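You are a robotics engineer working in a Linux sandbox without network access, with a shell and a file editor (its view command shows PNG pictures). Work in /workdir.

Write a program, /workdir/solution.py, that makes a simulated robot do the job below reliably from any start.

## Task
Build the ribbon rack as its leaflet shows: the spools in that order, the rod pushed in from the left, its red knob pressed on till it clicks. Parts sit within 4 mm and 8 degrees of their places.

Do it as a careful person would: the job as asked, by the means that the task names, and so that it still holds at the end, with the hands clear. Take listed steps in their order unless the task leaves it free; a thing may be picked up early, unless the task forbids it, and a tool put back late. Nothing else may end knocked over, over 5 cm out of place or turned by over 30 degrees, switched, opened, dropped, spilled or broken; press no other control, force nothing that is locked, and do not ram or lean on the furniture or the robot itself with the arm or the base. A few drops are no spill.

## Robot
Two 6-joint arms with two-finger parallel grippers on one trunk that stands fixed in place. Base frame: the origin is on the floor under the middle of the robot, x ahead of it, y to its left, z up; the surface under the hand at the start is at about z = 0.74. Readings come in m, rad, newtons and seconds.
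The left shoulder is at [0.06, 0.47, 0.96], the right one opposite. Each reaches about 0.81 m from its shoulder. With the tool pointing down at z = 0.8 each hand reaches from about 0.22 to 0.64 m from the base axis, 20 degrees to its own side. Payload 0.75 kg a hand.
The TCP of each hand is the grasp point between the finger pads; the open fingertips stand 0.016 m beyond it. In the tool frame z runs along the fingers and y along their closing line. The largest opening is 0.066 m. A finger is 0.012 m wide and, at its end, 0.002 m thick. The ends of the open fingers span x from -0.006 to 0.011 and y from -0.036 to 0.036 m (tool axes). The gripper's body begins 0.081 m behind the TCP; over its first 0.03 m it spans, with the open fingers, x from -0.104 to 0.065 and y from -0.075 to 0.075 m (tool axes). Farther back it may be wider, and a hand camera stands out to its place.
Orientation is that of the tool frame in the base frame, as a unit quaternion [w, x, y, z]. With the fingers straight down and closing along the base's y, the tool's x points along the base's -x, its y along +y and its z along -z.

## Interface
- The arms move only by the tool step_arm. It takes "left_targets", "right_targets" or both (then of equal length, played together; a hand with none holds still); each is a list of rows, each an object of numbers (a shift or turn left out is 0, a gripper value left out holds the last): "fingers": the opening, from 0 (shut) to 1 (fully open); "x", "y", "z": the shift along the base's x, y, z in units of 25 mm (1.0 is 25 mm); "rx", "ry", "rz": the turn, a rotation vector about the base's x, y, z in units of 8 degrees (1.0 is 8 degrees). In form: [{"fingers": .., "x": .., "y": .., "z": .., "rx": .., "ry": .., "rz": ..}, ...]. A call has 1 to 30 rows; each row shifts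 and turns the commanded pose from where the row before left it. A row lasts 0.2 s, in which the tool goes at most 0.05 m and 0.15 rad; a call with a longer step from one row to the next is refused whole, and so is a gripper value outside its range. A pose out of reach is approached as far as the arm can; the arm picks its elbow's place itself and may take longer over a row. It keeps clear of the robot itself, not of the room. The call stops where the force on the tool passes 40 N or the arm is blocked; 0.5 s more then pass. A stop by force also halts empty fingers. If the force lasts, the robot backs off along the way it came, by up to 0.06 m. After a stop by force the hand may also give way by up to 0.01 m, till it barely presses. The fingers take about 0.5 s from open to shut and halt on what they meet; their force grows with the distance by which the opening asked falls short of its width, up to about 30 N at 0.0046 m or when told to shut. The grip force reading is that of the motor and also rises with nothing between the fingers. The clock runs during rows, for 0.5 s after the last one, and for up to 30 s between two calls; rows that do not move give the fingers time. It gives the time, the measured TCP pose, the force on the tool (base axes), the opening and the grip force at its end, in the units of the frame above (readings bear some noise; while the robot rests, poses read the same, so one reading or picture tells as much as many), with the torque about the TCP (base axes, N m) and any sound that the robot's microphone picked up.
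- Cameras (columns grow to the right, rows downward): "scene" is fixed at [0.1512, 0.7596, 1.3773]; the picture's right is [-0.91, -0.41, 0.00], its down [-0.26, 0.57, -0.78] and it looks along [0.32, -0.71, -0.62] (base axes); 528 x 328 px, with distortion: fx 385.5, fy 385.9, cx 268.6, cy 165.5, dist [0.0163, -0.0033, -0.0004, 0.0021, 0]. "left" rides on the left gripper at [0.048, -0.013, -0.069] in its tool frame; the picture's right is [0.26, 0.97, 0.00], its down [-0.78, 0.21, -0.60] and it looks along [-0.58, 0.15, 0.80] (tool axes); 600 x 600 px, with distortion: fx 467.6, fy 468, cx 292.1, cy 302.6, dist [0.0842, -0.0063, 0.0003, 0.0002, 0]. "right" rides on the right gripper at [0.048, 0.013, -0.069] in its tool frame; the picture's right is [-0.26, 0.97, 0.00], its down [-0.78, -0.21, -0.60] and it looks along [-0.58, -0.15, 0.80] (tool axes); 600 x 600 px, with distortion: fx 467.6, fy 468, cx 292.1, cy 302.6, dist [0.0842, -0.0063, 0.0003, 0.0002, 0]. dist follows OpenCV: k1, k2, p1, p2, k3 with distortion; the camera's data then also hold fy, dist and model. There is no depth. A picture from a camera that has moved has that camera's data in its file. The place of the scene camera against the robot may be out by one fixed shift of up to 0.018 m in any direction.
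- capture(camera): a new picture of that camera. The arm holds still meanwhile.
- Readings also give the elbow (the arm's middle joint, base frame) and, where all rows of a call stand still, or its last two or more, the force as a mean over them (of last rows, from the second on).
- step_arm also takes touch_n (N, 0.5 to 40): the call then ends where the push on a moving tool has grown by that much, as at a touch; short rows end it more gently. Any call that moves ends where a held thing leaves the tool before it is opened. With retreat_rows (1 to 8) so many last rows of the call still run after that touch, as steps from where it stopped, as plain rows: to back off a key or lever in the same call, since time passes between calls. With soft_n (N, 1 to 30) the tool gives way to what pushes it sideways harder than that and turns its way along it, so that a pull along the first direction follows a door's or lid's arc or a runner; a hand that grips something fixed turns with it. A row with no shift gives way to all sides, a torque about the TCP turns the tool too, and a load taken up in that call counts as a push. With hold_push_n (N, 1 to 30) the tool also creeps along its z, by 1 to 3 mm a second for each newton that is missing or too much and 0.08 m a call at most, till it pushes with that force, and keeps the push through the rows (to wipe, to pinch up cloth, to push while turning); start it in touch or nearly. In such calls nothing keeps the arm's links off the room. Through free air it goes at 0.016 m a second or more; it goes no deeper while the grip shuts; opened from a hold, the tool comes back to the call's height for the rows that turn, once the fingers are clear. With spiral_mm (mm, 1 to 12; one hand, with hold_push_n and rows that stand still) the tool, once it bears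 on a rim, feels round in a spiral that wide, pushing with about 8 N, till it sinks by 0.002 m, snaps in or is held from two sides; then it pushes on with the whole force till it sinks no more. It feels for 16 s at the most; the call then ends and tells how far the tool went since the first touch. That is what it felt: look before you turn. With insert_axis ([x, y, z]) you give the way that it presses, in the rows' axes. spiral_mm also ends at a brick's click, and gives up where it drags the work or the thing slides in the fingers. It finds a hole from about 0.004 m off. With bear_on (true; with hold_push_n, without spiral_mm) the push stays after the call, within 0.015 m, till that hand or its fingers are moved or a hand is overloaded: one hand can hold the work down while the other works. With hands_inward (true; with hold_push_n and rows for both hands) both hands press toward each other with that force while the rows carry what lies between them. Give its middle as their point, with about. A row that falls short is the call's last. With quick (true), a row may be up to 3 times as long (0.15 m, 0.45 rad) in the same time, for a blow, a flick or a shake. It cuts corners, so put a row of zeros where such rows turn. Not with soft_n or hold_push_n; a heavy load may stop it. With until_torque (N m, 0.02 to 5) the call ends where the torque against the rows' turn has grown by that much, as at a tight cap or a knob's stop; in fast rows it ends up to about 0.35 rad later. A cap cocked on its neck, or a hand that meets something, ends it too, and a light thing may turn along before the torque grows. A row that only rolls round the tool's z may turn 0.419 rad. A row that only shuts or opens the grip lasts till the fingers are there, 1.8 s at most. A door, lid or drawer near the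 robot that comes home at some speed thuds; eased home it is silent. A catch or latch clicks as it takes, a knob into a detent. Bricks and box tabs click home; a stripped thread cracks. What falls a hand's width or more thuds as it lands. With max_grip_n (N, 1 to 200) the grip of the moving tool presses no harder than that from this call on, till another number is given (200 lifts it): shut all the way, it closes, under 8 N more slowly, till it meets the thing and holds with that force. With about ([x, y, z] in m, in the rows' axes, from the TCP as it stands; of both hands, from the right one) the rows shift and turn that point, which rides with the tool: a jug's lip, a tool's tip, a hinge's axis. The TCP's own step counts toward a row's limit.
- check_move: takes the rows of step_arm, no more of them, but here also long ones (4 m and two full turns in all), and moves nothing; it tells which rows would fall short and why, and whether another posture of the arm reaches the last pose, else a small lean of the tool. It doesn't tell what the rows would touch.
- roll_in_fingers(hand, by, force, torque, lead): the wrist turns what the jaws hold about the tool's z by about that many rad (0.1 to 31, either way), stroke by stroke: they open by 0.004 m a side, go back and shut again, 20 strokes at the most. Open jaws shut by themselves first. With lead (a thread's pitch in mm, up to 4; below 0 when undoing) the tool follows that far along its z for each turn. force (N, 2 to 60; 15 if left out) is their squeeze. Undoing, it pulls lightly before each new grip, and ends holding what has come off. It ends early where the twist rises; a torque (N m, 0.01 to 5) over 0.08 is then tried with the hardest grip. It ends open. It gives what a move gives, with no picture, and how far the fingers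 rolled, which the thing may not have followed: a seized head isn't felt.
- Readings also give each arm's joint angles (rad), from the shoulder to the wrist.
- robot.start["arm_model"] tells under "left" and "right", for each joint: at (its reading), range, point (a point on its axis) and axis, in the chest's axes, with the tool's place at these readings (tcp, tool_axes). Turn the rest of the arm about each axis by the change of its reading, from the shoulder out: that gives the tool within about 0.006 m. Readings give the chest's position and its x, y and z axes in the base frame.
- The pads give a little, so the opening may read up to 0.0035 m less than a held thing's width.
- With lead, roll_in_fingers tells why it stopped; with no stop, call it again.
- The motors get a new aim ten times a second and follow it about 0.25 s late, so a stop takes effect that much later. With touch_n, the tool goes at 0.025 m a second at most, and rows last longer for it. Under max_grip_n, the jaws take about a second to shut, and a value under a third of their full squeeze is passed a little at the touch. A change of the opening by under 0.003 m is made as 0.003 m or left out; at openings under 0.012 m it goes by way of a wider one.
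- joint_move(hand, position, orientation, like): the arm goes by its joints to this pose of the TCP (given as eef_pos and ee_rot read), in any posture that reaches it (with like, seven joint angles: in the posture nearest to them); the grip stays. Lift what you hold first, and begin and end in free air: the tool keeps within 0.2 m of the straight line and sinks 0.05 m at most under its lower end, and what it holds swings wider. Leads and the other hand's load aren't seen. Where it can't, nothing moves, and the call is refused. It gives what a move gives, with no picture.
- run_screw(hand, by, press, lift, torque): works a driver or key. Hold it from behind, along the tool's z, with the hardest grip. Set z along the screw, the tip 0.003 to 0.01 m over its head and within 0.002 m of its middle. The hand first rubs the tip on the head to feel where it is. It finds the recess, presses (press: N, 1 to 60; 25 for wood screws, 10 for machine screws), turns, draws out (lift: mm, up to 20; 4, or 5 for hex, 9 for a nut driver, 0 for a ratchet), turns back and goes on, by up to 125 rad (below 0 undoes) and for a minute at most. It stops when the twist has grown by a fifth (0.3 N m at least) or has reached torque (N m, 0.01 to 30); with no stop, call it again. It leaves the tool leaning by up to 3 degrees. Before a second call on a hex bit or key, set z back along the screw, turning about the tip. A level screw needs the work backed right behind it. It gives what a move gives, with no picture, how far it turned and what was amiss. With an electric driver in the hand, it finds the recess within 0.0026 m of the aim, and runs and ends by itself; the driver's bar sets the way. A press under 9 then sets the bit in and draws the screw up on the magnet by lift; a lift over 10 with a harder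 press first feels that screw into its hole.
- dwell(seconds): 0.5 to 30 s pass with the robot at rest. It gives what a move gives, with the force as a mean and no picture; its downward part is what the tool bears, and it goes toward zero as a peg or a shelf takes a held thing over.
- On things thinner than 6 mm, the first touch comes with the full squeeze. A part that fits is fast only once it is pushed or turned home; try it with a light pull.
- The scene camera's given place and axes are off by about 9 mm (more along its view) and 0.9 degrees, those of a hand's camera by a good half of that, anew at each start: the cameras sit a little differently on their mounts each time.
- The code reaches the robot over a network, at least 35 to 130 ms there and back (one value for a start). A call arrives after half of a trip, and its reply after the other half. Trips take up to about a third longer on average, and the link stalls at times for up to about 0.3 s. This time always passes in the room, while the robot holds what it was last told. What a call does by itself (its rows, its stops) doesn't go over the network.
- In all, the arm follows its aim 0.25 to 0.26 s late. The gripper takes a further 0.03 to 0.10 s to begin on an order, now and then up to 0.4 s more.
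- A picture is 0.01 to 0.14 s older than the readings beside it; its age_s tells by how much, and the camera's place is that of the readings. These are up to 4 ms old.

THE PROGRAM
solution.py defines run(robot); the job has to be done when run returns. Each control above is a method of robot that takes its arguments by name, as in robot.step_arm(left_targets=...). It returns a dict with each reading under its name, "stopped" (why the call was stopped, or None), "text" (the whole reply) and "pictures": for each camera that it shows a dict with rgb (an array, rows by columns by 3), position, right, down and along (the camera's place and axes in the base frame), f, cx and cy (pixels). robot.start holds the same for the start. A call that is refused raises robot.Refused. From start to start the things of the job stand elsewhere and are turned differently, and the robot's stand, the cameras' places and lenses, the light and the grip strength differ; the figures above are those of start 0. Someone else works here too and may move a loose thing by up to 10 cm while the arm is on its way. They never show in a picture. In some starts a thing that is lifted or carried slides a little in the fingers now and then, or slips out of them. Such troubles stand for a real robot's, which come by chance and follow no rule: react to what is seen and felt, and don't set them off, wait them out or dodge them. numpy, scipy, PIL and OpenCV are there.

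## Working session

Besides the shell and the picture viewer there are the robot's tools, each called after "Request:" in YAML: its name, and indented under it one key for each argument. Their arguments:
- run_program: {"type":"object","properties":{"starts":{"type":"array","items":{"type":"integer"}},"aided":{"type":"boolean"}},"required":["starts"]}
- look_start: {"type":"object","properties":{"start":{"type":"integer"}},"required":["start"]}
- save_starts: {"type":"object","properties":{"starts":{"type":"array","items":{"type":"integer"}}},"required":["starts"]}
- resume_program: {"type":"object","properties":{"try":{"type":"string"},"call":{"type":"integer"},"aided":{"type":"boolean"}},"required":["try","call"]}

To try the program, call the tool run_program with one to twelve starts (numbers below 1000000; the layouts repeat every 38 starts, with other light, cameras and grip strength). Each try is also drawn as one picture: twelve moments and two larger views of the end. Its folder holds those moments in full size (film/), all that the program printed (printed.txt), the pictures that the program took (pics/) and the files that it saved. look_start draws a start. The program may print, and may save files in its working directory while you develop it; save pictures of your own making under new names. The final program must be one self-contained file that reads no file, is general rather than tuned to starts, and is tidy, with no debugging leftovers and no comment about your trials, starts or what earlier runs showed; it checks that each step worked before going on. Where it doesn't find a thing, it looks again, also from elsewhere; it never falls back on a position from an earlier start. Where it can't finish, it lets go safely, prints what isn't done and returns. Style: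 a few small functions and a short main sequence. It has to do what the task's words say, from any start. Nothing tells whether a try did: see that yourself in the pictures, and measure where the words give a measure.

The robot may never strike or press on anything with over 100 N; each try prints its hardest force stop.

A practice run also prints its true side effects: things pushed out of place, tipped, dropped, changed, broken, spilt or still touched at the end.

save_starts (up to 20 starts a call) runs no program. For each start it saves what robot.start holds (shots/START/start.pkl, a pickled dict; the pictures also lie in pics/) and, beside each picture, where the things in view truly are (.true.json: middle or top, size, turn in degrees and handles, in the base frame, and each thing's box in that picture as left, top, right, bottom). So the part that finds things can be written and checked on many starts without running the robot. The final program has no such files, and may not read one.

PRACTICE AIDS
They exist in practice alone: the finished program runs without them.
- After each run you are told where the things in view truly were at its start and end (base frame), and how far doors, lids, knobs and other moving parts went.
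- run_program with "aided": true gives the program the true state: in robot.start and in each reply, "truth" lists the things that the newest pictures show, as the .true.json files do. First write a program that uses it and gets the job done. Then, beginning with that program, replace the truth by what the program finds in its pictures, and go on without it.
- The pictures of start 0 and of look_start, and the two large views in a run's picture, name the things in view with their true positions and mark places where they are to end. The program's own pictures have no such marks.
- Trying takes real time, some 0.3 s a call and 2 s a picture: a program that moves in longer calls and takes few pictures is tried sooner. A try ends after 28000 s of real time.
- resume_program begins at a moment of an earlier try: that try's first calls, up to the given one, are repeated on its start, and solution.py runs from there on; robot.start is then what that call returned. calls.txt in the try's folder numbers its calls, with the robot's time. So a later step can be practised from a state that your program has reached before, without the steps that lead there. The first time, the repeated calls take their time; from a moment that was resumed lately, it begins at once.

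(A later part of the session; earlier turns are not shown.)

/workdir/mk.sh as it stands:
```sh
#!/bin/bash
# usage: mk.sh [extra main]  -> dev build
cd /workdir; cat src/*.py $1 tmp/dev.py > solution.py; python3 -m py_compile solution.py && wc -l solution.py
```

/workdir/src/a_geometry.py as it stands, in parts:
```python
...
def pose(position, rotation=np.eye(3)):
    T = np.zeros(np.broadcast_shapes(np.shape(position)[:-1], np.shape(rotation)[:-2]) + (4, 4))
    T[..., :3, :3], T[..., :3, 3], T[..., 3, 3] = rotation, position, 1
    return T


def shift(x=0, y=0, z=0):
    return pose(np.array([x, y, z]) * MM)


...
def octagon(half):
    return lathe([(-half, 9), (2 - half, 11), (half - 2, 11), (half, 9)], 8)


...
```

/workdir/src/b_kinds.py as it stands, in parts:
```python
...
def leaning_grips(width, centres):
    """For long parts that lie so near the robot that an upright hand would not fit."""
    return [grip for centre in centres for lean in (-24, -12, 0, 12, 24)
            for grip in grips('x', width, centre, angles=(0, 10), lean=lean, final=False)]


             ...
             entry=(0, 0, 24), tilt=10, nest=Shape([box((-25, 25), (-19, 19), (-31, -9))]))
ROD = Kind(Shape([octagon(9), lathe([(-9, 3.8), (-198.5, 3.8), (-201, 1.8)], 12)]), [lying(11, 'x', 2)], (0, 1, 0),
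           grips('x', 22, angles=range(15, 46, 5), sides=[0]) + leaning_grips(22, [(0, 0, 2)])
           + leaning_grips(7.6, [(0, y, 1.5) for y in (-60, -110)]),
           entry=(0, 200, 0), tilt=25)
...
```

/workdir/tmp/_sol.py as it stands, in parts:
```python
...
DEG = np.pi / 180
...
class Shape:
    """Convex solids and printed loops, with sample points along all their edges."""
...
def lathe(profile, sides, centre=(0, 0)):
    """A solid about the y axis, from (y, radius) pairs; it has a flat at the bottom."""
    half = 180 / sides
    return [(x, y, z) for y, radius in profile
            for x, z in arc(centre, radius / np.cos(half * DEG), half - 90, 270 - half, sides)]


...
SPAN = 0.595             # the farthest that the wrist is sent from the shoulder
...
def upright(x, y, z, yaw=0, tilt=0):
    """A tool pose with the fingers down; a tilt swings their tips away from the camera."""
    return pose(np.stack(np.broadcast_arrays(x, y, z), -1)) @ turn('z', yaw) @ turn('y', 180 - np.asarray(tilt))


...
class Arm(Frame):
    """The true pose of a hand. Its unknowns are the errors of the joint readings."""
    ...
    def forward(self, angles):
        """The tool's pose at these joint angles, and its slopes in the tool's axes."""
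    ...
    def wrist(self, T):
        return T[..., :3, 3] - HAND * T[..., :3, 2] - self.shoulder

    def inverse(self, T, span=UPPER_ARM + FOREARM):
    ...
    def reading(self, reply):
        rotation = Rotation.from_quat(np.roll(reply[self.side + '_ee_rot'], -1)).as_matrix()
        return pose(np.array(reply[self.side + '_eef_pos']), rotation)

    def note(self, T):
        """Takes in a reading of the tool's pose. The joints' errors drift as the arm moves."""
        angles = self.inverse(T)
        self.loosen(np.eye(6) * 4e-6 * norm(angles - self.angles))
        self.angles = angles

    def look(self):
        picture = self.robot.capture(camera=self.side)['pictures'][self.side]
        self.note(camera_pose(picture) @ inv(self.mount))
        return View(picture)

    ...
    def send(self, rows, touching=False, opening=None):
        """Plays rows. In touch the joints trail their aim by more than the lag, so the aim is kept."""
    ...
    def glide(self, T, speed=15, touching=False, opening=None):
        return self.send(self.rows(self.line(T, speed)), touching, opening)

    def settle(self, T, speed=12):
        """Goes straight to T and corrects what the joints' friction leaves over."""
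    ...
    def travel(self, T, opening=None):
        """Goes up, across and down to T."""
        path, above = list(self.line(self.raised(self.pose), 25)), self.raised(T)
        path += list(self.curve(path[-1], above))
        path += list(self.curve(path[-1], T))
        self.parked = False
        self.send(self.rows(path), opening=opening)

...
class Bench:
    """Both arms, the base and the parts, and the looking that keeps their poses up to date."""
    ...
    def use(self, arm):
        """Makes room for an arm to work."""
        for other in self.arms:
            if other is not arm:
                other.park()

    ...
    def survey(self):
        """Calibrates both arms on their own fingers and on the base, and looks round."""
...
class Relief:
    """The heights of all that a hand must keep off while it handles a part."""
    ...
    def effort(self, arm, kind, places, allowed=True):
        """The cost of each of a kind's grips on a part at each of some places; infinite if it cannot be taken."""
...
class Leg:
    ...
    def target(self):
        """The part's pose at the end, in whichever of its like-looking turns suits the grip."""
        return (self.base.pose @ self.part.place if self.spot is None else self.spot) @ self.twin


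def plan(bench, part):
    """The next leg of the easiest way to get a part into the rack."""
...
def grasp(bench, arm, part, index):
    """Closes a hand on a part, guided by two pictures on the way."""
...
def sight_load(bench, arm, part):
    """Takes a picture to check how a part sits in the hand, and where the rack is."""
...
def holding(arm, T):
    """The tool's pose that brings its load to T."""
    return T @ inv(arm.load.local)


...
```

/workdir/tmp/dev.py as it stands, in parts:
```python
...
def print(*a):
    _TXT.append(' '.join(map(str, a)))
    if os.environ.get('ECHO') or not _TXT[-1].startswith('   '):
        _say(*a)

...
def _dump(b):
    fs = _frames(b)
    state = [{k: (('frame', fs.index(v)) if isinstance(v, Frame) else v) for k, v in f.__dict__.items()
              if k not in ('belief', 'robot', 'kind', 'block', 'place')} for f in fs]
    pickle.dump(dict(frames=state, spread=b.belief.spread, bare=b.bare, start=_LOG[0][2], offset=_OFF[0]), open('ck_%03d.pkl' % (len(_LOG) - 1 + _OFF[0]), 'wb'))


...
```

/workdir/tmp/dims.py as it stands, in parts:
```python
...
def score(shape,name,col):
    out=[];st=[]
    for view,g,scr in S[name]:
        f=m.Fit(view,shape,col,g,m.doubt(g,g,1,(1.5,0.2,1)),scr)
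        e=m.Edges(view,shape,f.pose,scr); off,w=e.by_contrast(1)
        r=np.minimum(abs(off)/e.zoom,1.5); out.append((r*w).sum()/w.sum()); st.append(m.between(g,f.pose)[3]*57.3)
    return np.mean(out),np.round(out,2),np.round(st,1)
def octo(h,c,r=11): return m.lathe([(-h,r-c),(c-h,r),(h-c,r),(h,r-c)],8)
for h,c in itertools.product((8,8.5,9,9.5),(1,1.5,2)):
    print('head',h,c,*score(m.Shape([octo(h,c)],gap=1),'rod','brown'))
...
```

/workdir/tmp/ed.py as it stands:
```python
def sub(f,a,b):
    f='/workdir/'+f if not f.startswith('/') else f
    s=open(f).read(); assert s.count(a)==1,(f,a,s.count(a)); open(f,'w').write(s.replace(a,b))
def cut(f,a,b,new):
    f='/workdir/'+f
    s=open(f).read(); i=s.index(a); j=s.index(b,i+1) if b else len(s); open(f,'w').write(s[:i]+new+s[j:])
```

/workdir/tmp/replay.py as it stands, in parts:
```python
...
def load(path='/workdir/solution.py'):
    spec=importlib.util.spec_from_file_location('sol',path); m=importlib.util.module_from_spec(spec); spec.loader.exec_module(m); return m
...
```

```bash
cd /workdir; python3 - <<'EOF'
s=open('tmp/dims.py').read()
s=s[:s.index('for h,c in itertools')]+'''
for h,c,r in itertools.product((8,8.25,8.5),(1.4,1.6),(10.8,11,11.2)):
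    print('head',h,c,r,*score(m.Shape([octo(h,c,r)],gap=1),'rod','brown'))
for h,c,r in itertools.product((9,9.25,9.5,9.75),(1.4,1.6),(10.8,11,11.2)):
    print('knob',h,c,r,*score(m.Shape([octo(h,c,r)],gap=1),'knob','red'))
for r in (3.2,3.4,3.6):
    print('shaft',r,*score(m.Shape([octo(8.25,1.5),m.lathe([(-8,r),(-198.5,r),(-201,1.8)],12)]),'rod','brown'))
'''
open('tmp/dims2.py','w').write(s)
EOF
python3 tmp/dims2.py | cut -c1-100; python3 -c "
import json
for t in json.load(open('shots/4/pics/000_left.true.json'))['things']: print(t['name'],t['size'])"
```

```text
head 8 1.4 10.8 0.4586715181435105 [0.66 0.49 0.35 0.4  0.4 ] [-1.  -0.  -1.1 -0.8 -0.7]
head 8 1.4 11 0.44557353776196285 [0.68 0.43 0.41 0.36 0.35] [-0.4 -0.5 -1.5 -1.3 -1.2]
head 8 1.4 11.2 0.5301659310945895 [0.74 0.56 0.58 0.38 0.38] [-1.1 -1.  -2.  -1.8 -1.8]
head 8 1.6 10.8 0.584290258798497 [0.54 0.55 0.51 0.66 0.65] [-1.1  0.4 -0.4 -0.2 -0.1]
head 8 1.6 11 0.5411983813436103 [0.51 0.46 0.57 0.58 0.58] [-0.9  0.  -1.  -0.6 -0.5]
head 8 1.6 11.2 0.5823212906451868 [0.59 0.59 0.65 0.54 0.54] [-0.9 -0.5 -1.5 -1.1 -1. ]
head 8.25 1.4 10.8 0.4407407171809517 [0.81 0.44 0.29 0.34 0.33] [-0.7 -0.2 -0.9 -0.6 -0.5]
head 8.25 1.4 11 0.4325409192546662 [0.79 0.37 0.38 0.31 0.31] [ 0.4 -0.6 -1.4 -1.  -1. ]
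head 8.25 1.4 11.2 0.5272673709844857 [0.86 0.5  0.56 0.36 0.36] [ 0.3 -1.1 -1.8 -1.5 -1.5]
head 8.25 1.6 10.8 0.5982625412223171 [0.78 0.6  0.46 0.58 0.57] [ 0.6  0.1 -0.6 -0.1 -0.1]
head 8.25 1.6 11 0.5567202869998491 [0.74 0.49 0.51 0.52 0.52] [ 0.6 -0.3 -1.  -0.4 -0.4]
head 8.25 1.6 11.2 0.5988086708956865 [0.8  0.56 0.61 0.52 0.51] [ 0.6 -0.8 -1.4 -0.8 -0.8]
head 8.5 1.4 10.8 0.38605141103599405 [0.68 0.32 0.27 0.33 0.32] [-0.6  0.1 -0.5 -0.2 -0.2]
head 8.5 1.4 11 0.408229436355558 [0.66 0.29 0.4  0.35 0.34] [-0.6 -0.4 -1.  -0.7 -0.6]
head 8.5 1.4 11.2 0.5309919200669613 [0.72 0.49 0.63 0.42 0.4 ] [-0.5 -0.8 -1.5 -1.1 -1.1]
head 8.5 1.6 10.8 0.5286915319842217 [0.71 0.49 0.4  0.52 0.52] [-0.2  0.2 -0.4  0.1  0.1]
head 8.5 1.6 11 0.5182370157342058 [0.69 0.4  0.49 0.51 0.51] [-0.2 -0.2 -0.8 -0.2 -0.2]
head 8.5 1.6 11.2 0.590789559164293 [0.72 0.5  0.62 0.56 0.55] [-0.2 -0.7 -1.2 -0.5 -0.5]
knob 9 1.4 10.8 0.506217213809203 [0.65 0.62 0.45 0.37 0.35 0.59] [ 0.8 -0.1 -0.4 -0.7 -0.3  0.3]
knob 9 1.4 11 0.43260197497324954 [0.56 0.54 0.38 0.3  0.27 0.55] [ 0.9 -0.4 -0.8 -1.2 -0.7 -0.1]
knob 9 1.4 11.2 0.4975272673681131 [0.57 0.65 0.48 0.33 0.3  0.65] [ 1.2 -0.9 -1.3 -1.7 -1.2 -0.4]
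knob 9 1.6 10.8 0.5823875695634012 [0.71 0.55 0.55 0.62 0.58 0.49] [ 0.5  0.7  0.3 -0.2 -0.   0.9]
knob 9 1.6 11 0.47990749963495194 [0.59 0.44 0.47 0.52 0.44 0.42] [ 0.6  0.4 -0.1 -0.7 -0.4  0.6]
knob 9 1.6 11.2 0.5307544430586689 [0.59 0.61 0.56 0.46 0.4  0.57] [ 0.9 -0.  -0.5 -1.1 -0.8  0.2]
knob 9.25 1.4 10.8 0.42728392868630394 [0.51 0.56 0.34 0.28 0.28 0.59] [ 0.6 -0.3 -0.4 -0.4  0.1 -0.
knob 9.25 1.4 11 0.36204281078063955 [0.42 0.46 0.3  0.25 0.22 0.53] [ 0.8 -0.7 -0.8 -0.9 -0.4 -0.4]
knob 9.25 1.4 11.2 0.4219894193377491 [0.47 0.52 0.41 0.29 0.26 0.58] [ 1.  -1.1 -1.3 -1.4 -0.8 -0.8
knob 9.25 1.6 10.8 0.6025539634670827 [0.62 0.73 0.57 0.49 0.48 0.72] [ 0.5 -0.1  0.  -0.1  0.2  0.2
knob 9.25 1.6 11 0.49734346583083 [0.51 0.59 0.47 0.41 0.37 0.62] [ 0.6 -0.2 -0.3 -0.5 -0.1  0. ]
knob 9.25 1.6 11.2 0.5095810333542791 [0.5  0.63 0.52 0.4  0.34 0.66] [ 0.9 -0.6 -0.8 -0.9 -0.5 -0.4
knob 9.5 1.4 10.8 0.32688379698327635 [0.37 0.38 0.25 0.28 0.28 0.41] [0.  0.2 0.1 0.1 0.6 0.3]
knob 9.5 1.4 11 0.28814305363942316 [0.34 0.31 0.23 0.25 0.25 0.35] [ 0.3 -0.3 -0.5 -0.4  0.1 -0.1]
knob 9.5 1.4 11.2 0.3948321034982773 [0.43 0.47 0.38 0.32 0.31 0.47] [ 0.6 -0.7 -1.  -0.9 -0.4 -0.5]
knob 9.5 1.6 10.8 0.4654672496652647 [0.45 0.54 0.43 0.41 0.4  0.56] [-0.   0.3  0.2  0.3  0.6  0.3]
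knob 9.5 1.6 11 0.38608296084467814 [0.36 0.41 0.37 0.37 0.34 0.46] [ 0.3 -0.1 -0.2 -0.2  0.2  0. ]
knob 9.5 1.6 11.2 0.4279293469939023 [0.4  0.49 0.44 0.38 0.34 0.5 ] [ 0.6 -0.4 -0.7 -0.6 -0.1 -0.4]
knob 9.75 1.4 10.8 0.33621526556615494 [0.37 0.31 0.28 0.35 0.36 0.34] [-0.5  0.7  0.6  0.5  1.   0.
knob 9.75 1.4 11 0.3599212154802513 [0.4  0.36 0.3  0.34 0.36 0.4 ] [-0.1  0.3  0.   0.   0.5  0.5]
knob 9.75 1.4 11.2 0.4892540903846312 [0.51 0.56 0.47 0.41 0.41 0.58] [ 0.2 -0.2 -0.5 -0.5  0.1  0.1
knob 9.75 1.6 10.8 0.38409585554108916 [0.36 0.4  0.35 0.4  0.43 0.37] [-0.6  0.9  0.7  0.7  1.   0.
knob 9.75 1.6 11 0.3661874458996481 [0.34 0.34 0.34 0.42 0.41 0.35] [-0.2  0.5  0.2  0.2  0.7  0.6]
knob 9.75 1.6 11.2 0.470066672765578 [0.45 0.51 0.47 0.46 0.42 0.51] [ 0.1  0.1 -0.3 -0.2  0.3  0.1]
shaft 3.2 0.6145485846312988 [0.83 0.41 0.62 0.65 0.56] [ 0.  -0.2 -0.1 -0.1 -0.2]
shaft 3.4 0.5223705297791492 [0.46 0.7  0.51 0.5  0.44] [ 0.1 -0.1 -0.3 -0.1 -0.1]
shaft 3.6 0.4758704266277925 [0.34 0.48 0.51 0.53 0.52] [-0.  -0.2 -0.1 -0.1 -0.2]
end plate [0.01, 0.093, 0.07]
end plate [0.01, 0.093, 0.07]
measuring bar [0.2, 0.01, 0.018]
ribbon spool [0.053, 0.053, 0.02]
ribbon spool [0.053, 0.053, 0.02]
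ribbon spool [0.053, 0.053, 0.02]
ribbon spool [0.053, 0.053, 0.02]
ribbon rod [0.022, 0.022, 0.21]
rod knob [0.022, 0.022, 0.02]
slotted holder [0.09, 0.08, 0.02]
card reel holder [0.14, 0.05, 0.022]
ribbon rack base [0.216, 0.116, 0.044]
spool pin [0.008, 0.008, 0.075]
```

```bash
cd /workdir; python3 - <<'EOF'
s=open('tmp/dims.py').read()
s=s[:s.index('def octo')]+'''
def octo(h,l,c=1.39,r=11): return m.lathe([(-h,r-c),(l-h,r),(h-l,r),(h,r-c)],8)
for h,l in itertools.product((8.5,9),(1.5,1.75,2,2.25)):
    print('head',h,l,*score(m.Shape([octo(h,l)],gap=1),'rod','brown'))
for h,l in itertools.product((9.5,10),(1.5,1.75,2,2.25)):
    print('knob',h,l,*score(m.Shape([octo(h,l)],gap=1),'knob','red'))
for r in (3.5,3.6,3.7):
    print('shaft',r,*score(m.Shape([octo(9,2),m.lathe([(-8,r),(-198.5,r),(-201,1.8)],12)]),'rod','brown'))
'''
open('tmp/dims2.py','w').write(s)
EOF
python3 tmp/dims2.py | cut -c1-110
```

```text
head 8.5 1.5 0.39749473872119817 [0.67 0.31 0.38 0.32 0.31] [-0.5 -0.7 -1.1 -0.8 -0.8]
head 8.5 1.75 0.4300891457068201 [0.7  0.39 0.42 0.33 0.32] [ 0.1 -1.1 -1.3 -0.9 -0.9]
head 8.5 2 0.36861246992940283 [0.64 0.37 0.39 0.23 0.22] [ 0.7 -0.7 -0.9 -0.7 -0.7]
head 8.5 2.25 0.4003459990085846 [0.63 0.41 0.4  0.3  0.27] [ 0.7 -0.9 -1.  -0.8 -0.8]
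head 9 1.5 0.5276919233758994 [0.66 0.46 0.58 0.48 0.46] [-0.3  0.2 -0.4 -0.1 -0.1]
head 9 1.75 0.48719406227185774 [0.54 0.44 0.56 0.46 0.44] [-0.9 -0.3 -0.6 -0.2 -0.2]
head 9 2 0.4166847318806422 [0.48 0.41 0.53 0.34 0.34] [-0.2 -0.  -0.2  0.1  0. ]
head 9 2.25 0.39637009696482683 [0.46 0.42 0.5  0.32 0.29] [-0.2 -0.1 -0.3 -0.1 -0.1]
knob 9.5 1.5 0.27302675382248115 [0.32 0.31 0.22 0.22 0.21 0.35] [ 0.5 -0.5 -0.7 -0.6 -0.1 -0.3]
knob 9.5 1.75 0.30787475519528085 [0.35 0.35 0.27 0.24 0.21 0.42] [ 0.8 -0.8 -1.  -0.9 -0.5 -0.7]
knob 9.5 2 0.26967248990923215 [0.29 0.29 0.28 0.23 0.17 0.36] [ 0.6 -0.6 -0.9 -0.8 -0.3 -0.5]
knob 9.5 2.25 0.2988286586884566 [0.28 0.34 0.34 0.23 0.21 0.39] [ 0.6 -0.7 -1.  -1.  -0.6 -0.5]
knob 10 1.5 0.4575455164087708 [0.51 0.49 0.38 0.4  0.44 0.52] [-0.5  0.6  0.3  0.3  0.8  0.8]
knob 10 1.75 0.40800394427378955 [0.44 0.44 0.34 0.38 0.39 0.45] [-0.2  0.2 -0.   0.   0.5  0.3]
knob 10 2 0.3721988754577357 [0.46 0.42 0.3  0.3  0.3  0.44] [-0.1  0.2  0.1  0.1  0.6  0.4]
knob 10 2.25 0.35625143424793454 [0.42 0.42 0.31 0.27 0.27 0.44] [-0.   0.2 -0.2 -0.   0.4  0.3]
shaft 3.5 0.44498468856610246 [0.27 0.53 0.55 0.46 0.4 ] [-0.1 -0.1 -0.1 -0.   0.4]
shaft 3.6 0.43862915820440007 [0.23 0.46 0.57 0.49 0.44] [-0.1 -0.1 -0.1  0.2  0.4]
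shaft 3.7 0.48921200441128754 [0.29 0.46 0.57 0.55 0.57] [-0.2 -0.1 -0.   0.6  0.4]
```

```bash
cd /workdir; head -3 runs/015_start4/calls.txt; tail -2 runs/015_start4/calls.txt; ls runs/015_start4/ck*; python3 - <<'EOF'
import sys; sys.path.insert(0,'tmp')
from ed import *
sub('src/a_geometry.py','[(-half, 9), (2 - half, 11), (half - 2, 11), (half, 9)]','[(-half, 9.6), (2 - half, 11), (half - 2, 11), (half, 9.6)]')
sub('src/b_kinds.py','[(-9, 3.8), (-198.5, 3.8), (-201, 1.8)]','[(-9, 3.6), (-198.5, 3.6), (-201, 1.8)]')
sub('src/b_kinds.py','leaning_grips(7.6,','leaning_grips(7.2,')
EOF
cat > tmp/main_k.py <<'EOF'


def both(bench, moves, **kw):
    targets = {arm.side + '_targets': [dict(zip('xyz', (np.array(m) / 25).tolist()))] for arm, m in zip(bench.arms, moves)}
    reply = bench.robot.step_arm(**targets, **kw)
    for arm in bench.arms:
        arm.note(arm.reading(reply))
    return reply


def run(robot):
    bench = Bench(robot)
    bench.survey()
    rod, knob = bench.parts[7:]
    left, right = bench.arms
    leg = plan(bench, knob)
    grasp(bench, right, knob, leg.take)
    right.glide(shift(z=30) @ right.pose, speed=8)
    index = Relief(bench, rod).effort(left, ROD, rod.pose[None], ROD.final)[0].argmin()
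    grasp(bench, left, rod, index)
    right.travel(holding(right, shift(z=8) @ leg.target() @ shift(y=-45)))
    sight_load(bench, right, knob)
    right.settle(holding(right, leg.target() @ shift(y=-19)))
    sight_load(bench, right, knob)
    right.settle(holding(right, leg.target() @ shift(y=-17)))
    right.look()
    _dump(bench)
    q0 = [a.angles.copy() for a in bench.arms]
    p0 = [a.pose for a in bench.arms]
    for k in range(22):
        reply = both(bench, [(0, 0 if k < 4 else -1.5, 0), (0, 2, 0)])
        print(k, *[f'| {a.side[0]} d {((a.pose - p)[:3, 3] * 1e3).round(1)} dq {((a.angles - q) * 1e3).round(0)} F {reply[a.side + "_force"]}' for a, p, q in zip(bench.arms, p0, q0)])
        if k % 4 == 3:
            right.look()
        if 'click' in reply['text'] or reply['stopped']:
            print(reply['text'])
            break
    right.look()

RESUME = '/workdir/runs/015_start4/ck_391.pkl'
EOF
./mk.sh tmp/main_k.py
```

```text
1 17.5 s step_arm
2 20.2 s step_arm
3 20.3 s capture
390 647.7 s step_arm
391 647.7 s capture
runs/015_start4/ck_310.pkl
runs/015_start4/ck_356.pkl
runs/015_start4/ck_391.pkl
1370 solution.py
```

Request:
resume_program:
  try: "runs/015_start4"
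  call: 391
  aided: true

```text
start 4: the program crashed; ended at 682 s after 16 calls; force stops 0; side effects: rr knob is still touched; picture: runs/016_start4/film.png
truly, at the start (base frame, m): end plate middle [0.36, -0.213, 0.779], turned -92.0 degrees; end plate middle [0.358, -0.261, 0.779], turned -92.0 degrees; measuring bar middle [0.313, -0.019, 0.749], turned -114.0 degrees; ribbon spool middle [0.493, -0.257, 0.771], turned -170.0 degrees; ribbon spool middle [0.48, -0.186, 0.771], turned -170.0 degrees; ribbon spool middle [0.499, -0.292, 0.771], turned -170.0 degrees; ribbon spool middle [0.487, -0.221, 0.771], turned -170.0 degrees; ribbon rod middle [0.281, 0.213, 0.748], turned 76.0 degrees; rod knob middle [0.401, 0.202, 0.751], turned 170.0 degrees; slotted holder middle [0.378, -0.237, 0.75], turned -92.0 degrees; card reel holder middle [0.49, -0.239, 0.751], turned -80.0 degrees; ribbon rack base middle [0.443, -0.005, 0.762], turned -90.0 degrees; spool pin middle [0.335, 0.39, 0.781], turned 0.0 degrees
truly, at the end (base frame, m): end plate middle [0.468, -0.09, 0.779], turned -118.0 degrees; end plate middle [0.387, -0.24, 0.779], turned -118.0 degrees; measuring bar middle [0.398, -0.15, 0.776], turned -118.0 degrees; ribbon spool middle [0.469, -0.125, 0.791], turned -28.0 degrees; ribbon spool middle [0.453, -0.157, 0.791], turned -28.0 degrees; ribbon spool middle [0.436, -0.189, 0.791], turned -28.0 degrees; ribbon spool middle [0.419, -0.22, 0.791], turned -28.0 degrees; ribbon rod middle [0.477, 0.014, 0.758], turned -84.0 degrees; rod knob middle [0.303, -0.458, 0.982], turned -180.0 degrees; ribbon rack leaflet middle [0.718, 0.044, 0.873], turned -102.0 degrees; cone holder middle [0.445, 0.385, 0.76], turned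 0.0 degrees; slotted holder middle [0.341, -0.292, 0.75], turned -118.0 degrees; spool pin middle [0.335, 0.39, 0.781], turned 0.0 degrees; ribbon rack base middle [0.433, -0.168, 0.762], turned -118.0 degrees; cone holder middle [0.52, 0.435, 0.76], turned 0.0 degrees; spool pin middle [0.335, 0.43, 0.781], turned 0.0 degrees
calls 17 clock 682.4 real 204 cpu 2
Traceback (most recent call last):
  File "solution.py", line 1321, in run
    _run(_Robot(robot))
    ~~~~^^^^^^^^^^^^^^^
  File "solution.py", line 1147, in run
    grasp(bench, left, rod, index)
    ~~~~~^^^^^^^^^^^^^^^^^^^^^^^^^
  File "solution.py", line 1296, in g
    return f(*a, **k)
  File "solution.py", line 1062, in grasp
    sight(bench, arm, part, 5, 5)
    ~~~~~^^^^^^^^^^^^^^^^^^^^^^^^
  File "solution.py", line 1054, in sight
    raise Trouble(f'the {part.name} is not where it was expected')
<run_path>.Trouble: the rod is not where it was expected
```

View /workdir/runs/016_start4/film.png

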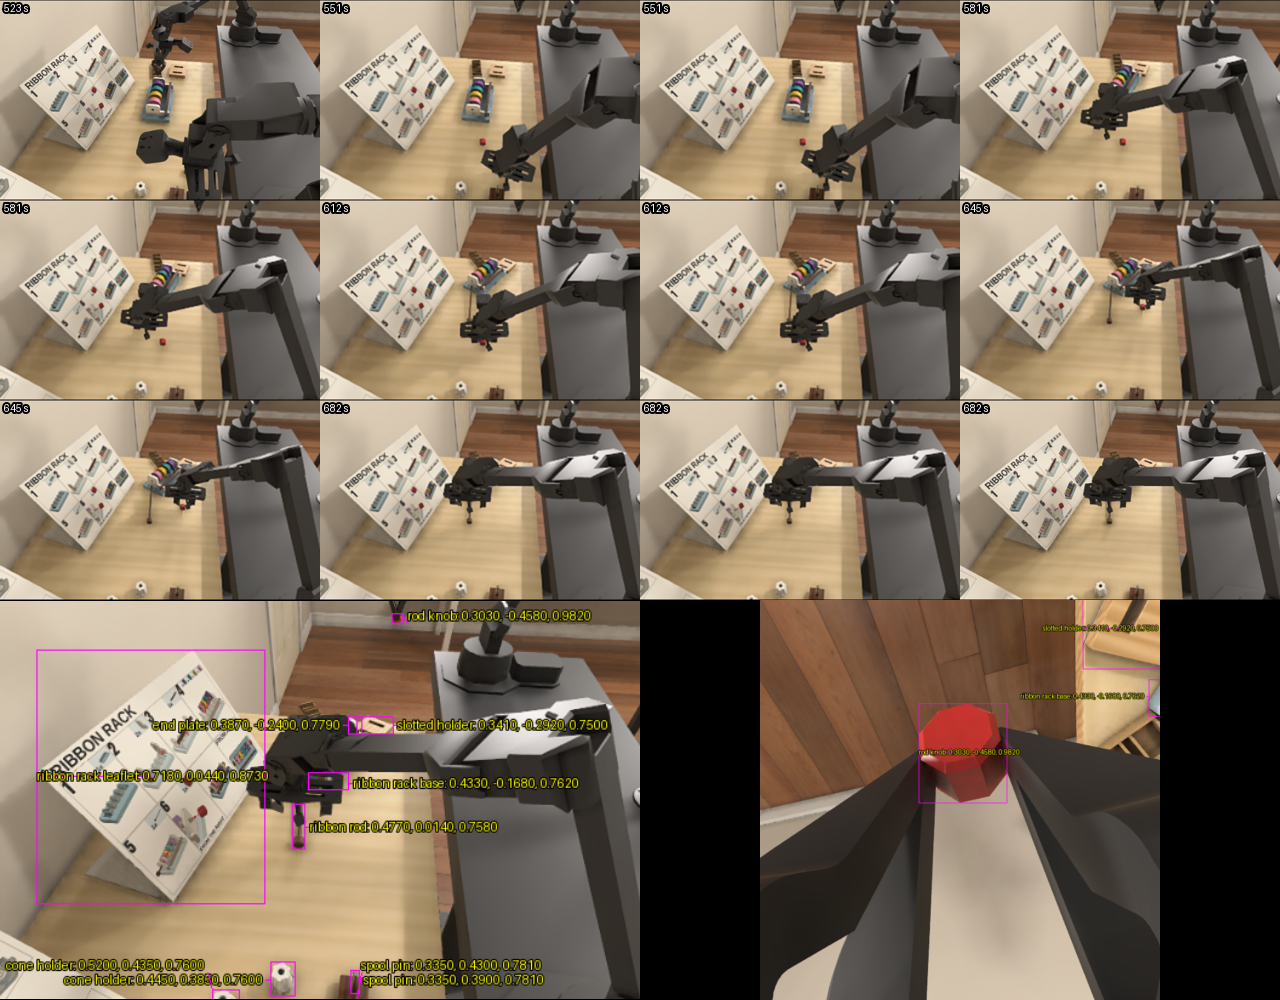

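```bash
cd /workdir; cut -c1-170 runs/016_start4/log.txt; tail -18 runs/016_start4/calls.txt
```

```text
   == grasp #0 t=0 right knob w 0.022 tcp [340.  18. 764.] yaw 90 tilt 25 lean 0
   ov0 #3 r base             NO m 0.00 d 0.01 sh 0.17 step [-0.2 -0.1 -0.2 -0.   0.   0. ] at [445.1  -5.3 761.4] yaw 89.7 ERR [ 12.1 162.7  -0.6] (yaw -118.0 tilt 0)
   ov0 #3 r knob             ok m 1.00 d 0.86 sh 1.00 step [ 0.4 -4.4 -1.2 -0.1  0.1  0.7] at [340.1  15.8 751.1] yaw 90.4 ERR [1.1 0.8 0.1] (yaw 162.0 tilt 90)
   ov1 #5 r base             NO m 0.00 d 0.00 sh 0.06 step [0. 0. 0. 0. 0. 0.] at [445.1  -5.4 761.4] yaw 89.7 ERR [ 12.1 162.6  -0.6] (yaw -118.0 tilt 0)
   ov1 #5 r knob             ok m 1.00 d 0.84 sh 1.00 step [ 0.  -0.1  0.7  0.1 -0.   0.1] at [340.   15.5 751.1] yaw 90.4 ERR [1.  0.5 0.1] (yaw 162.0 tilt 90)
   settle 4 calls, left over [-0.2  0.2 -1.2 -0.1  0.  -0.2]
   settle 2 calls, left over [-0.4 -0.  -0.2 -0.  -0.  -0.2]
   gripped 0.0216
   == grasp #13 t=671 left rod w 0.022 tcp [458.  95. 803.] yaw -91 tilt 25 lean -0
   ov2 #16 l base             NO m 0.00 d 0.04 sh 0.35 step [-0.9 -0.  -0.7  0.1  0.1 -0.1] at [445.1  -5.4 761.4] yaw 89.7 ERR [ 12.1 162.6  -0.6] (yaw -118.0 tilt 0)
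   ov2 #16 l rod              NO m 0.14 d 0.23 sh 0.28 step [ 2.4 -0.5  0.1 -0.  -0.   0.5] at [456.3  -1.9 790. ] yaw 89.3 ERR [-20.7 -15.9  32. ] (yaw -84.0 tilt 86)
390 647.3 s step_arm
391 647.3 s capture
392 653.0 s step_arm
393 658.5 s step_arm
394 658.6 s capture
395 660.9 s step_arm
396 661.0 s capture
397 662.5 s step_arm
398 663.4 s step_arm
399 664.2 s step_arm
400 665.1 s step_arm
401 667.1 s step_arm
402 668.3 s step_arm
403 669.2 s step_arm
404 671.2 s step_arm
405 677.6 s step_arm
406 682.4 s step_arm
407 682.5 s capture
```

```bash
cd /workdir; cat > tmp/main_exp.py <<'EOF'


REC = []


def make_lag(band):
    def lag(self, angles):
        lever = norm(self.wrist(self.forward(angles)[0])[:2])
        return (np.array([0, -46 * lever, -7, 0, 0, 0]) + self.sense * np.array(band) * (1, lever, 1, 1, 1, 1)) / 1000
    return lag


def dither(arm, T, shares):
    goal = arm.inverse(T, SPAN) - arm.errors
    rows = []
    for s in shares:
        arm.sense[:] = s
        before, arm.aim = arm.forward(arm.aim)[0], goal + arm.lag(goal)
        after = arm.forward(arm.aim)[0]
        rotation = Rotation.from_matrix(after[:3, :3] @ before[:3, :3].T).as_rotvec()
        steps = np.r_[(after - before)[:3, 3] / 0.025, rotation / (8 * DEG)]
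        rows.append(dict(zip(('x', 'y', 'z', 'rx', 'ry', 'rz'), steps.tolist())))
    arm.send(rows)


def run(robot):
    bench = Bench(robot)
    rng = np.random.default_rng(robot.start['left_joint angles'][0].__hash__() % 1000)
    arm = bench.arms[int(robot.start['left_opening'] * 1e4 + robot.start['left_eef_pos'][0] * 1e4) % 2]
    bench.use(arm)
    for trial in range(10):
        T0 = upright(rng.uniform(0.35, 0.48), rng.uniform(-0.05, 0.2) * arm.sign, 0.87, rng.choice([0, -90 * arm.sign]), rng.uniform(5, 25))
        for name, band in [('a', (3.6, 22, 4, 2, 1.5, 4.7)), ('b', (4, 29, 5, 3, 2.5, 5.5)), ('c', (3, 26, 2, 1, 0, 3)), ('d', (4, 29, 5, 3, 2.5, 5.5)), ('e', (4, 29, 5, 3, 2.5, 5.5))]:
            Arm.lag = make_lag(band)
            arm.aim = arm.angles + arm.lag(arm.angles)
            arm.travel(shift(*rng.uniform(-4, 4, 2), 40) @ T0)
            arm.glide(T0, 12)
            errs = [arm.inverse(T0) - arm.angles]
            tips = [(arm.pose @ shift(z=40) - T0 @ shift(z=40))[:3, 3]]
            for k in range(4):
                if name == 'd':
                    dither(arm, T0, [2.4, -2.0, 1.6, -1.2, 0.8, -0.4, 0])
                elif name == 'e':
                    dither(arm, T0, [1.5, 1.5, -1.2, -1.2, 0.9, 0.9, -0.5, -0.5, 0])
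                else:
                    arm.glide(T0, 12)
                errs.append(arm.inverse(T0) - arm.angles)
                tips.append((arm.pose @ shift(z=40) - T0 @ shift(z=40))[:3, 3])
            REC.append((name, arm.side, np.array(errs), np.array(tips)))
    pickle.dump(REC, open('rec.pkl', 'wb'))
EOF
./mk.sh tmp/main_exp.py
```

```text
1380 solution.py
```

Request:
run_program:
  starts: [1,2,3]
  aided: true

```text
start 1: the program crashed; ended at 137 s after 82 calls; force stops 0; side effects: none; picture: runs/017_start1/film.png
truly, at the start (base frame, m): end plate middle [0.345, -0.294, 0.779], turned -78.0 degrees; end plate middle [0.355, -0.341, 0.779], turned -78.0 degrees; measuring bar middle [0.341, -0.069, 0.749], turned 61.0 degrees; ribbon spool middle [0.485, -0.316, 0.771], turned -180.0 degrees; ribbon spool middle [0.485, -0.244, 0.771], turned -180.0 degrees; ribbon spool middle [0.486, -0.352, 0.771], turned -180.0 degrees; ribbon spool middle [0.485, -0.28, 0.771], turned -180.0 degrees; ribbon rod middle [0.303, 0.163, 0.748], turned 103.0 degrees; rod knob middle [0.496, 0.127, 0.751], turned 135.0 degrees; slotted holder middle [0.368, -0.314, 0.75], turned -78.0 degrees; card reel holder middle [0.485, -0.298, 0.751], turned -90.0 degrees; ribbon rack base middle [0.493, -0.055, 0.762], turned -90.0 degrees; ribbon rack leaflet middle [0.695, -0.159, 0.873], turned -91.0 degrees; spool pin middle [0.385, 0.34, 0.781], turned 0.0 degrees; spool pin middle [0.385, 0.38, 0.781], turned 0.0 degrees
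truly, at the end (base frame, m): end plate middle [0.345, -0.294, 0.779], turned -78.0 degrees; end plate middle [0.355, -0.341, 0.779], turned -78.0 degrees; measuring bar middle [0.341, -0.069, 0.749], turned 61.0 degrees; ribbon spool middle [0.485, -0.316, 0.771], turned -180.0 degrees; ribbon spool middle [0.485, -0.244, 0.771], turned -180.0 degrees; ribbon spool middle [0.486, -0.352, 0.771], turned -180.0 degrees; ribbon spool middle [0.485, -0.28, 0.771], turned -180.0 degrees; ribbon rod middle [0.303, 0.163, 0.748], turned 103.0 degrees; rod knob middle [0.496, 0.127, 0.751], turned 135.0 degrees; ribbon rack base middle [0.493, -0.055, 0.762], turned -90.0 degrees; spool pin middle [0.385, 0.42, 0.781], turned 0.0 degrees; spool pin middle [0.385, 0.38, 0.781], turned 0.0 degrees; square post middle [0.299, 0.475, 0.746], turned 89.0 degrees; spool pin middle [0.385, 0.34, 0.781], turned 0.0 degrees; pin holder middle [0.385, 0.38, 0.751], turned -90.0 degrees; cone holder middle [0.49, 0.415, 0.76], turned 0.0 degrees
calls 82 clock 137.0 real 131 cpu 1
Traceback (most recent call last):
  File "solution.py", line 1331, in run
    _run(_Robot(robot))
    ~~~~^^^^^^^^^^^^^^^
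  File "solution.py", line 1169, in run
    dither(arm, T0, [2.4, -2.0, 1.6, -1.2, 0.8, -0.4, 0])
    ~~~~~~^^^^^^^^^^^^^^^^^^^^^^^^^^^^^^^^^^^^^^^^^^^^^^^
  File "solution.py", line 1150, in dither
    arm.send(rows)
    ~~~~~~~~^^^^^^
  File "solution.py", line 669, in send
    reply = self.robot.step_arm(**{self.side + '_targets': rows[first:first + 30]})
  File "solution.py", line 1208, in call
    reply = getattr(s.r, name)(**kw)
Refused: row 2 steps farther than a row can; nothing moved

start 2: the program crashed; ended at 236 s after 142 calls; force stops 0; side effects: none; picture: runs/017_start2/film.png
truly, at the start (base frame, m): end plate middle [0.289, -0.129, 0.779], turned -77.0 degrees; end plate middle [0.299, -0.175, 0.779], turned -77.0 degrees; measuring bar middle [0.285, 0.011, 0.749], turned 122.0 degrees; ribbon spool middle [0.488, -0.135, 0.771], turned 179.0 degrees; ribbon spool middle [0.488, -0.063, 0.771], turned 179.0 degrees; ribbon spool middle [0.487, -0.171, 0.771], turned 179.0 degrees; ribbon spool middle [0.488, -0.099, 0.771], turned 179.0 degrees; ribbon rod middle [0.285, 0.347, 0.748], turned 96.0 degrees; rod knob middle [0.3, 0.196, 0.751], turned -169.0 degrees; slotted holder middle [0.312, -0.148, 0.75], turned -77.0 degrees; ribbon rack base middle [0.443, 0.095, 0.762], turned -90.0 degrees; card reel holder middle [0.488, -0.117, 0.751], turned -91.0 degrees; ribbon rack leaflet middle [0.671, 0.235, 0.873], turned -104.0 degrees; spool pin middle [0.335, 0.49, 0.781], turned 0.0 degrees; cone holder middle [0.445, 0.485, 0.76], turned 0.0 degrees; spool pin middle [0.335, 0.53, 0.781], turned 0.0 degrees
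truly, at the end (base frame, m): end plate middle [0.289, -0.129, 0.779], turned -77.0 degrees; end plate middle [0.299, -0.175, 0.779], turned -77.0 degrees; measuring bar middle [0.285, 0.011, 0.749], turned 122.0 degrees; ribbon spool middle [0.488, -0.135, 0.771], turned 179.0 degrees; ribbon spool middle [0.488, -0.063, 0.771], turned 179.0 degrees; ribbon spool middle [0.487, -0.171, 0.771], turned 179.0 degrees; ribbon spool middle [0.488, -0.099, 0.771], turned 179.0 degrees; ribbon rod middle [0.285, 0.347, 0.748], turned 96.0 degrees; rod knob middle [0.3, 0.196, 0.751], turned -169.0 degrees; ribbon rack base middle [0.443, 0.095, 0.762], turned -90.0 degrees; card reel holder middle [0.488, -0.117, 0.751], turned -91.0 degrees; spool pin middle [0.335, 0.49, 0.781], turned 0.0 degrees; slotted holder middle [0.312, -0.148, 0.75], turned -77.0 degrees; spool pin middle [0.335, 0.53, 0.781], turned 0.0 degrees; pin holder middle [0.335, 0.53, 0.751], turned -90.0 degrees; cone holder middle [0.445, 0.485, 0.76], turned 0.0 degrees
calls 142 clock 236.4 real 228 cpu 1
Traceback (most recent call last):
  File "solution.py", line 1331, in run
    _run(_Robot(robot))
    ~~~~^^^^^^^^^^^^^^^
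  File "solution.py", line 1169, in run
    dither(arm, T0, [2.4, -2.0, 1.6, -1.2, 0.8, -0.4, 0])
    ~~~~~~^^^^^^^^^^^^^^^^^^^^^^^^^^^^^^^^^^^^^^^^^^^^^^^
  File "solution.py", line 1150, in dither
    arm.send(rows)
    ~~~~~~~~^^^^^^
  File "solution.py", line 669, in send
    reply = self.robot.step_arm(**{self.side + '_targets': rows[first:first + 30]})
  File "solution.py", line 1208, in call
    reply = getattr(s.r, name)(**kw)
Refused: row 2 steps farther than a row can; nothing moved

start 3: the program crashed; ended at 42 s after 22 calls; force stops 0; side effects: none; picture: runs/017_start3/film.png
truly, at the start (base frame, m): end plate middle [0.421, -0.157, 0.779], turned -118.0 degrees; end plate middle [0.398, -0.2, 0.779], turned -118.0 degrees; measuring bar middle [0.289, -0.074, 0.749], turned -91.0 degrees; ribbon spool middle [0.547, -0.248, 0.771], turned 178.0 degrees; ribbon spool middle [0.55, -0.176, 0.771], turned 178.0 degrees; ribbon spool middle [0.546, -0.284, 0.771], turned 178.0 degrees; ribbon spool middle [0.549, -0.212, 0.771], turned 178.0 degrees; ribbon rod middle [0.333, 0.172, 0.748], turned 86.0 degrees; rod knob middle [0.397, 0.179, 0.751], turned -178.0 degrees; slotted holder middle [0.426, -0.187, 0.75], turned -118.0 degrees; ribbon rack base middle [0.493, -0.005, 0.762], turned -90.0 degrees; card reel holder middle [0.548, -0.23, 0.751], turned -92.0 degrees; spool pin middle [0.385, 0.39, 0.781], turned 0.0 degrees; ribbon rack leaflet middle [0.732, 0.03, 0.873], turned -82.0 degrees; spool pin middle [0.385, 0.43, 0.781], turned 0.0 degrees; cone holder middle [0.495, 0.385, 0.76], turned 0.0 degrees
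truly, at the end (base frame, m): end plate middle [0.421, -0.157, 0.779], turned -118.0 degrees; end plate middle [0.398, -0.2, 0.779], turned -118.0 degrees; measuring bar middle [0.289, -0.074, 0.749], turned -91.0 degrees; ribbon spool middle [0.547, -0.248, 0.771], turned 178.0 degrees; ribbon spool middle [0.55, -0.176, 0.771], turned 178.0 degrees; ribbon spool middle [0.546, -0.284, 0.771], turned 178.0 degrees; ribbon spool middle [0.549, -0.212, 0.771], turned 178.0 degrees; ribbon rod middle [0.333, 0.172, 0.748], turned 86.0 degrees; rod knob middle [0.397, 0.179, 0.751], turned -178.0 degrees; ribbon rack base middle [0.493, -0.005, 0.762], turned -90.0 degrees; spool pin middle [0.385, 0.47, 0.781], turned 0.0 degrees; spool pin middle [0.385, 0.43, 0.781], turned 0.0 degrees; spool pin middle [0.385, 0.39, 0.781], turned 0.0 degrees; pin holder middle [0.385, 0.43, 0.751], turned -90.0 degrees; slotted holder middle [0.426, -0.187, 0.75], turned -118.0 degrees; square post middle [0.299, 0.525, 0.746], turned 89.0 degrees
calls 22 clock 42.3 real 40 cpu 1
Traceback (most recent call last):
  File "solution.py", line 1331, in run
    _run(_Robot(robot))
    ~~~~^^^^^^^^^^^^^^^
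  File "solution.py", line 1169, in run
    dither(arm, T0, [2.4, -2.0, 1.6, -1.2, 0.8, -0.4, 0])
    ~~~~~~^^^^^^^^^^^^^^^^^^^^^^^^^^^^^^^^^^^^^^^^^^^^^^^
  File "solution.py", line 1150, in dither
    arm.send(rows)
    ~~~~~~~~^^^^^^
  File "solution.py", line 669, in send
    reply = self.robot.step_arm(**{self.side + '_targets': rows[first:first + 30]})
  File "solution.py", line 1208, in call
    reply = getattr(s.r, name)(**kw)
Refused: row 2 steps farther than a row can; nothing moved
```

```bash
cd /workdir; python3 - <<'EOF'
import sys; sys.path.insert(0,'tmp')
from ed import *
cut('tmp/main_exp.py','    arm = bench.arms[int','    pickle.dump','''    for trial in range(16):
        arm = bench.arms[trial // 8]
        bench.use(arm)
        T1 = upright(rng.uniform(0.35, 0.48), rng.uniform(-0.05, 0.2) * arm.sign, 0.87, rng.choice([0, -90 * arm.sign]), rng.uniform(5, 25))
        for name, band in [('b', (4, 29, 5, 3, 2.5, 5.5)), ('c', (3, 26, 2, 1, 0, 3)), ('e', (4, 29, 5, 3, 2.5, 5.5)), ('f', (4, 27, 5, 3, 2.5, 5.5)), ('g', (3.5, 27, 2, 1, 0, 3))]:
            Arm.lag = make_lag(band)
            T0 = T1
            arm.aim = arm.angles + arm.lag(arm.angles)
            arm.travel(shift(*rng.uniform(-4, 4, 2), 40) @ T0)
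            arm.glide(T0, 12)
            errs = [arm.inverse(T0) - arm.angles]
            tips = [(arm.pose @ shift(z=40) - T0 @ shift(z=40))[:3, 3]]
            for k in range(4):
                if name == 'e':
                    dither(arm, T0, [1.3, 1.3, -1.1, -1.1, 0.8, 0.8, -0.4, -0.4, 0])
                else:
                    if name in 'fg':
                        T0 = shift(z=-2.5) @ T0
                    arm.glide(T0, 12)
                errs.append(arm.inverse(T0) - arm.angles)
                tips.append((arm.pose @ shift(z=40) - T0 @ shift(z=40))[:3, 3])
            REC.append((name, arm.side, np.array(errs), np.array(tips)))
''')
EOF
./mk.sh tmp/main_exp.py
```

```text
1381 solution.py
```

Request:
run_program:
  starts: [2]
  aided: true

```text
start 2: the program ran to its end; ended at 776 s after 482 calls; force stops 0; side effects: none; picture: runs/018_start2/film.png
truly, at the start (base frame, m): end plate middle [0.289, -0.129, 0.779], turned -77.0 degrees; end plate middle [0.299, -0.175, 0.779], turned -77.0 degrees; measuring bar middle [0.285, 0.011, 0.749], turned 122.0 degrees; ribbon spool middle [0.488, -0.135, 0.771], turned 179.0 degrees; ribbon spool middle [0.488, -0.063, 0.771], turned 179.0 degrees; ribbon spool middle [0.487, -0.171, 0.771], turned 179.0 degrees; ribbon spool middle [0.488, -0.099, 0.771], turned 179.0 degrees; ribbon rod middle [0.285, 0.347, 0.748], turned 96.0 degrees; rod knob middle [0.3, 0.196, 0.751], turned -169.0 degrees; slotted holder middle [0.312, -0.148, 0.75], turned -77.0 degrees; ribbon rack base middle [0.443, 0.095, 0.762], turned -90.0 degrees; card reel holder middle [0.488, -0.117, 0.751], turned -91.0 degrees; ribbon rack leaflet middle [0.671, 0.235, 0.873], turned -104.0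 degrees; spool pin middle [0.335, 0.49, 0.781], turned 0.0 degrees; cone holder middle [0.445, 0.485, 0.76], turned 0.0 degrees; spool pin middle [0.335, 0.53, 0.781], turned 0.0 degrees
truly, at the end (base frame, m): end plate middle [0.289, -0.129, 0.779], turned -77.0 degrees; end plate middle [0.299, -0.175, 0.779], turned -77.0 degrees; measuring bar middle [0.285, 0.011, 0.749], turned 122.0 degrees; ribbon spool middle [0.488, -0.135, 0.771], turned 179.0 degrees; ribbon spool middle [0.488, -0.063, 0.771], turned 179.0 degrees; ribbon spool middle [0.487, -0.171, 0.771], turned 179.0 degrees; ribbon spool middle [0.488, -0.099, 0.771], turned 179.0 degrees; ribbon rod middle [0.285, 0.347, 0.748], turned 96.0 degrees; rod knob middle [0.3, 0.196, 0.751], turned -169.0 degrees; card reel holder middle [0.488, -0.117, 0.751], turned -91.0 degrees; slotted holder middle [0.312, -0.148, 0.75], turned -77.0 degrees; ribbon rack base middle [0.443, 0.095, 0.762], turned -90.0 degrees; spool pin middle [0.335, 0.49, 0.781], turned 0.0 degrees; spool pin middle [0.335, 0.53, 0.781], turned 0.0 degrees; pin holder middle [0.335, 0.53, 0.751], turned -90.0 degrees; cone holder middle [0.445, 0.485, 0.76], turned 0.0 degrees
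calls 483 clock 776.4 real 782 cpu 3
```

```bash
cd /workdir; python3 - <<'EOF'
import pickle,numpy as np,glob
np.set_printoptions(precision=1,suppress=True,linewidth=200)
R=pickle.load(open(sorted(glob.glob('runs/018*'))[0]+'/rec.pkl','rb'))
for n in 'bcefg':
    e=np.array([r[2] for r in R if r[0]==n])*1e3; t=np.array([r[3] for r in R if r[0]==n])*1e3
    h=np.hypot(t[...,0],t[...,1])
    print(n,'horiz rms',np.sqrt((h**2).mean(0)),'z rms',np.sqrt((t[...,2]**2).mean(0)),'best so far<0.8',(np.minimum.accumulate(h,1)<0.8).mean(0)*100)
    print('   joint rms first',np.sqrt((e[:,0]**2).mean(0)),'mean',e[:,0].mean(0),'later',np.sqrt((e[:,2:]**2).mean((0,1))))
EOF
```

```text
b horiz rms [1.8 1.6 1.6 2.  2.2] z rms [1.2 1.7 2.3 2.4 2.4] best so far<0.8 [25.  50.  56.2 62.5 62.5]
   joint rms first [2.2 3.6 7.2 4.3 5.8 5.7] mean [ 0.1 -2.2  4.  -2.6 -0.8  2.1] later [1.6 4.4 4.5 4.4 6.1 4.2]
c horiz rms [3.2 1.2 1.5 2.  1.4] z rms [3.6 1.  1.6 2.1 1.6] best so far<0.8 [ 0.  50.  50.  62.5 68.8]
   joint rms first [ 3.3  3.5 13.5  3.5  8.8  5.1] mean [-0.5  0.1 11.3 -0.1 -6.1 -0.1] later [1.5 2.4 5.7 3.4 5.1 4.3]
e horiz rms [2.3 1.6 2.2 1.7 1.6] z rms [1.  1.8 3.1 3.  1.9] best so far<0.8 [ 0.  12.5 25.  25.  50. ]
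   joint rms first [3.1 4.4 7.3 4.7 5.4 6.8] mean [-0.4 -3.   4.9 -0.4  1.2  0.8] later [1.9 4.4 6.1 2.8 5.4 3.3]
f horiz rms [2.3 1.1 1.4 1.7 1.8] z rms [1.8 1.2 1.1 1.3 1.4] best so far<0.8 [ 0.  43.8 62.5 75.  75. ]
   joint rms first [2.3 4.  8.7 3.5 5.6 5.4] mean [-0.5 -0.   5.2  0.2  0.9 -0.6] later [1.7 1.9 3.1 3.7 4.7 4.5]
g horiz rms [2.8 1.1 1.2 1.8 1.5] z rms [3.3 1.1 1.2 1.5 1.4] best so far<0.8 [ 0.  50.  68.8 75.  81.2]
   joint rms first [ 2.2  8.1 15.4  5.2  9.6  7.7] mean [-0.3 -2.3 12.8  2.4 -5.8 -4. ] later [1.4 3.  4.7 3.2 5.7 4.5]
```

```bash
cd /workdir; python3 - <<'EOF'
import sys; sys.path.insert(0,'tmp')
from ed import *
cut('tmp/main_exp.py','    for trial in range(16)','    pickle.dump','''    for trial in range(12):
        arm = bench.arms[trial // 6]
        bench.use(arm)
        T1 = upright(rng.uniform(0.35, 0.48), rng.uniform(-0.05, 0.2) * arm.sign, 0.87, rng.choice([0, -90 * arm.sign]), rng.uniform(5, 25))
        for name in 'hijkl':
            Arm.lag = make_lag((3.5, 27, 3.5, 1.5, 1, 4))
            T0 = T1
            arm.aim = arm.angles + arm.lag(arm.angles)
            arm.travel(shift(*rng.uniform(-4, 4, 2), 40) @ T0)
            arm.glide(T0, 12)
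            errs = [arm.inverse(T0) - arm.angles]
            tips = [(arm.pose @ shift(z=40) - T0 @ shift(z=40))[:3, 3]]
            for k in range(4):
                err = arm.inverse(T0) - arm.angles
                T0 = shift(z=-2.5) @ T0
                goal = arm.inverse(T0)
                if name == 'h':
                    rows = arm.rows([goal]) + [{'rz': 0.2}, {'rz': -0.2}]
                    kick = Rotation.from_rotvec(T0[:3, 2]).as_rotvec() * 0.2
                    rows[1:] = [dict(zip(('rx', 'ry', 'rz'), (kick * s).tolist())) for s in (1, -2, 1)]
                    arm.sense[5] = 1
                    arm.send(rows)
                elif name == 'i':
                    arm.send(arm.rows([goal]))
                elif name == 'j':
                    arm.send(arm.rows([goal - (0.5 * err if k else 0)]))
                elif name == 'k':
                    arm.send(arm.rows([arm.angles + (goal - (0.5 * err if k else 0) - arm.angles) * s for s in (0.25, 0.5, 0.75, 1)]))
                else:
                    arm.send(arm.rows([goal]) + [{}] * 3)
                errs.append(arm.inverse(T0) - arm.angles)
                tips.append((arm.pose @ shift(z=40) - T0 @ shift(z=40))[:3, 3])
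            REC.append((name, arm.side, np.array(errs), np.array(tips)))
''')
EOF
./mk.sh tmp/main_exp.py
```

```text
1392 solution.py
```

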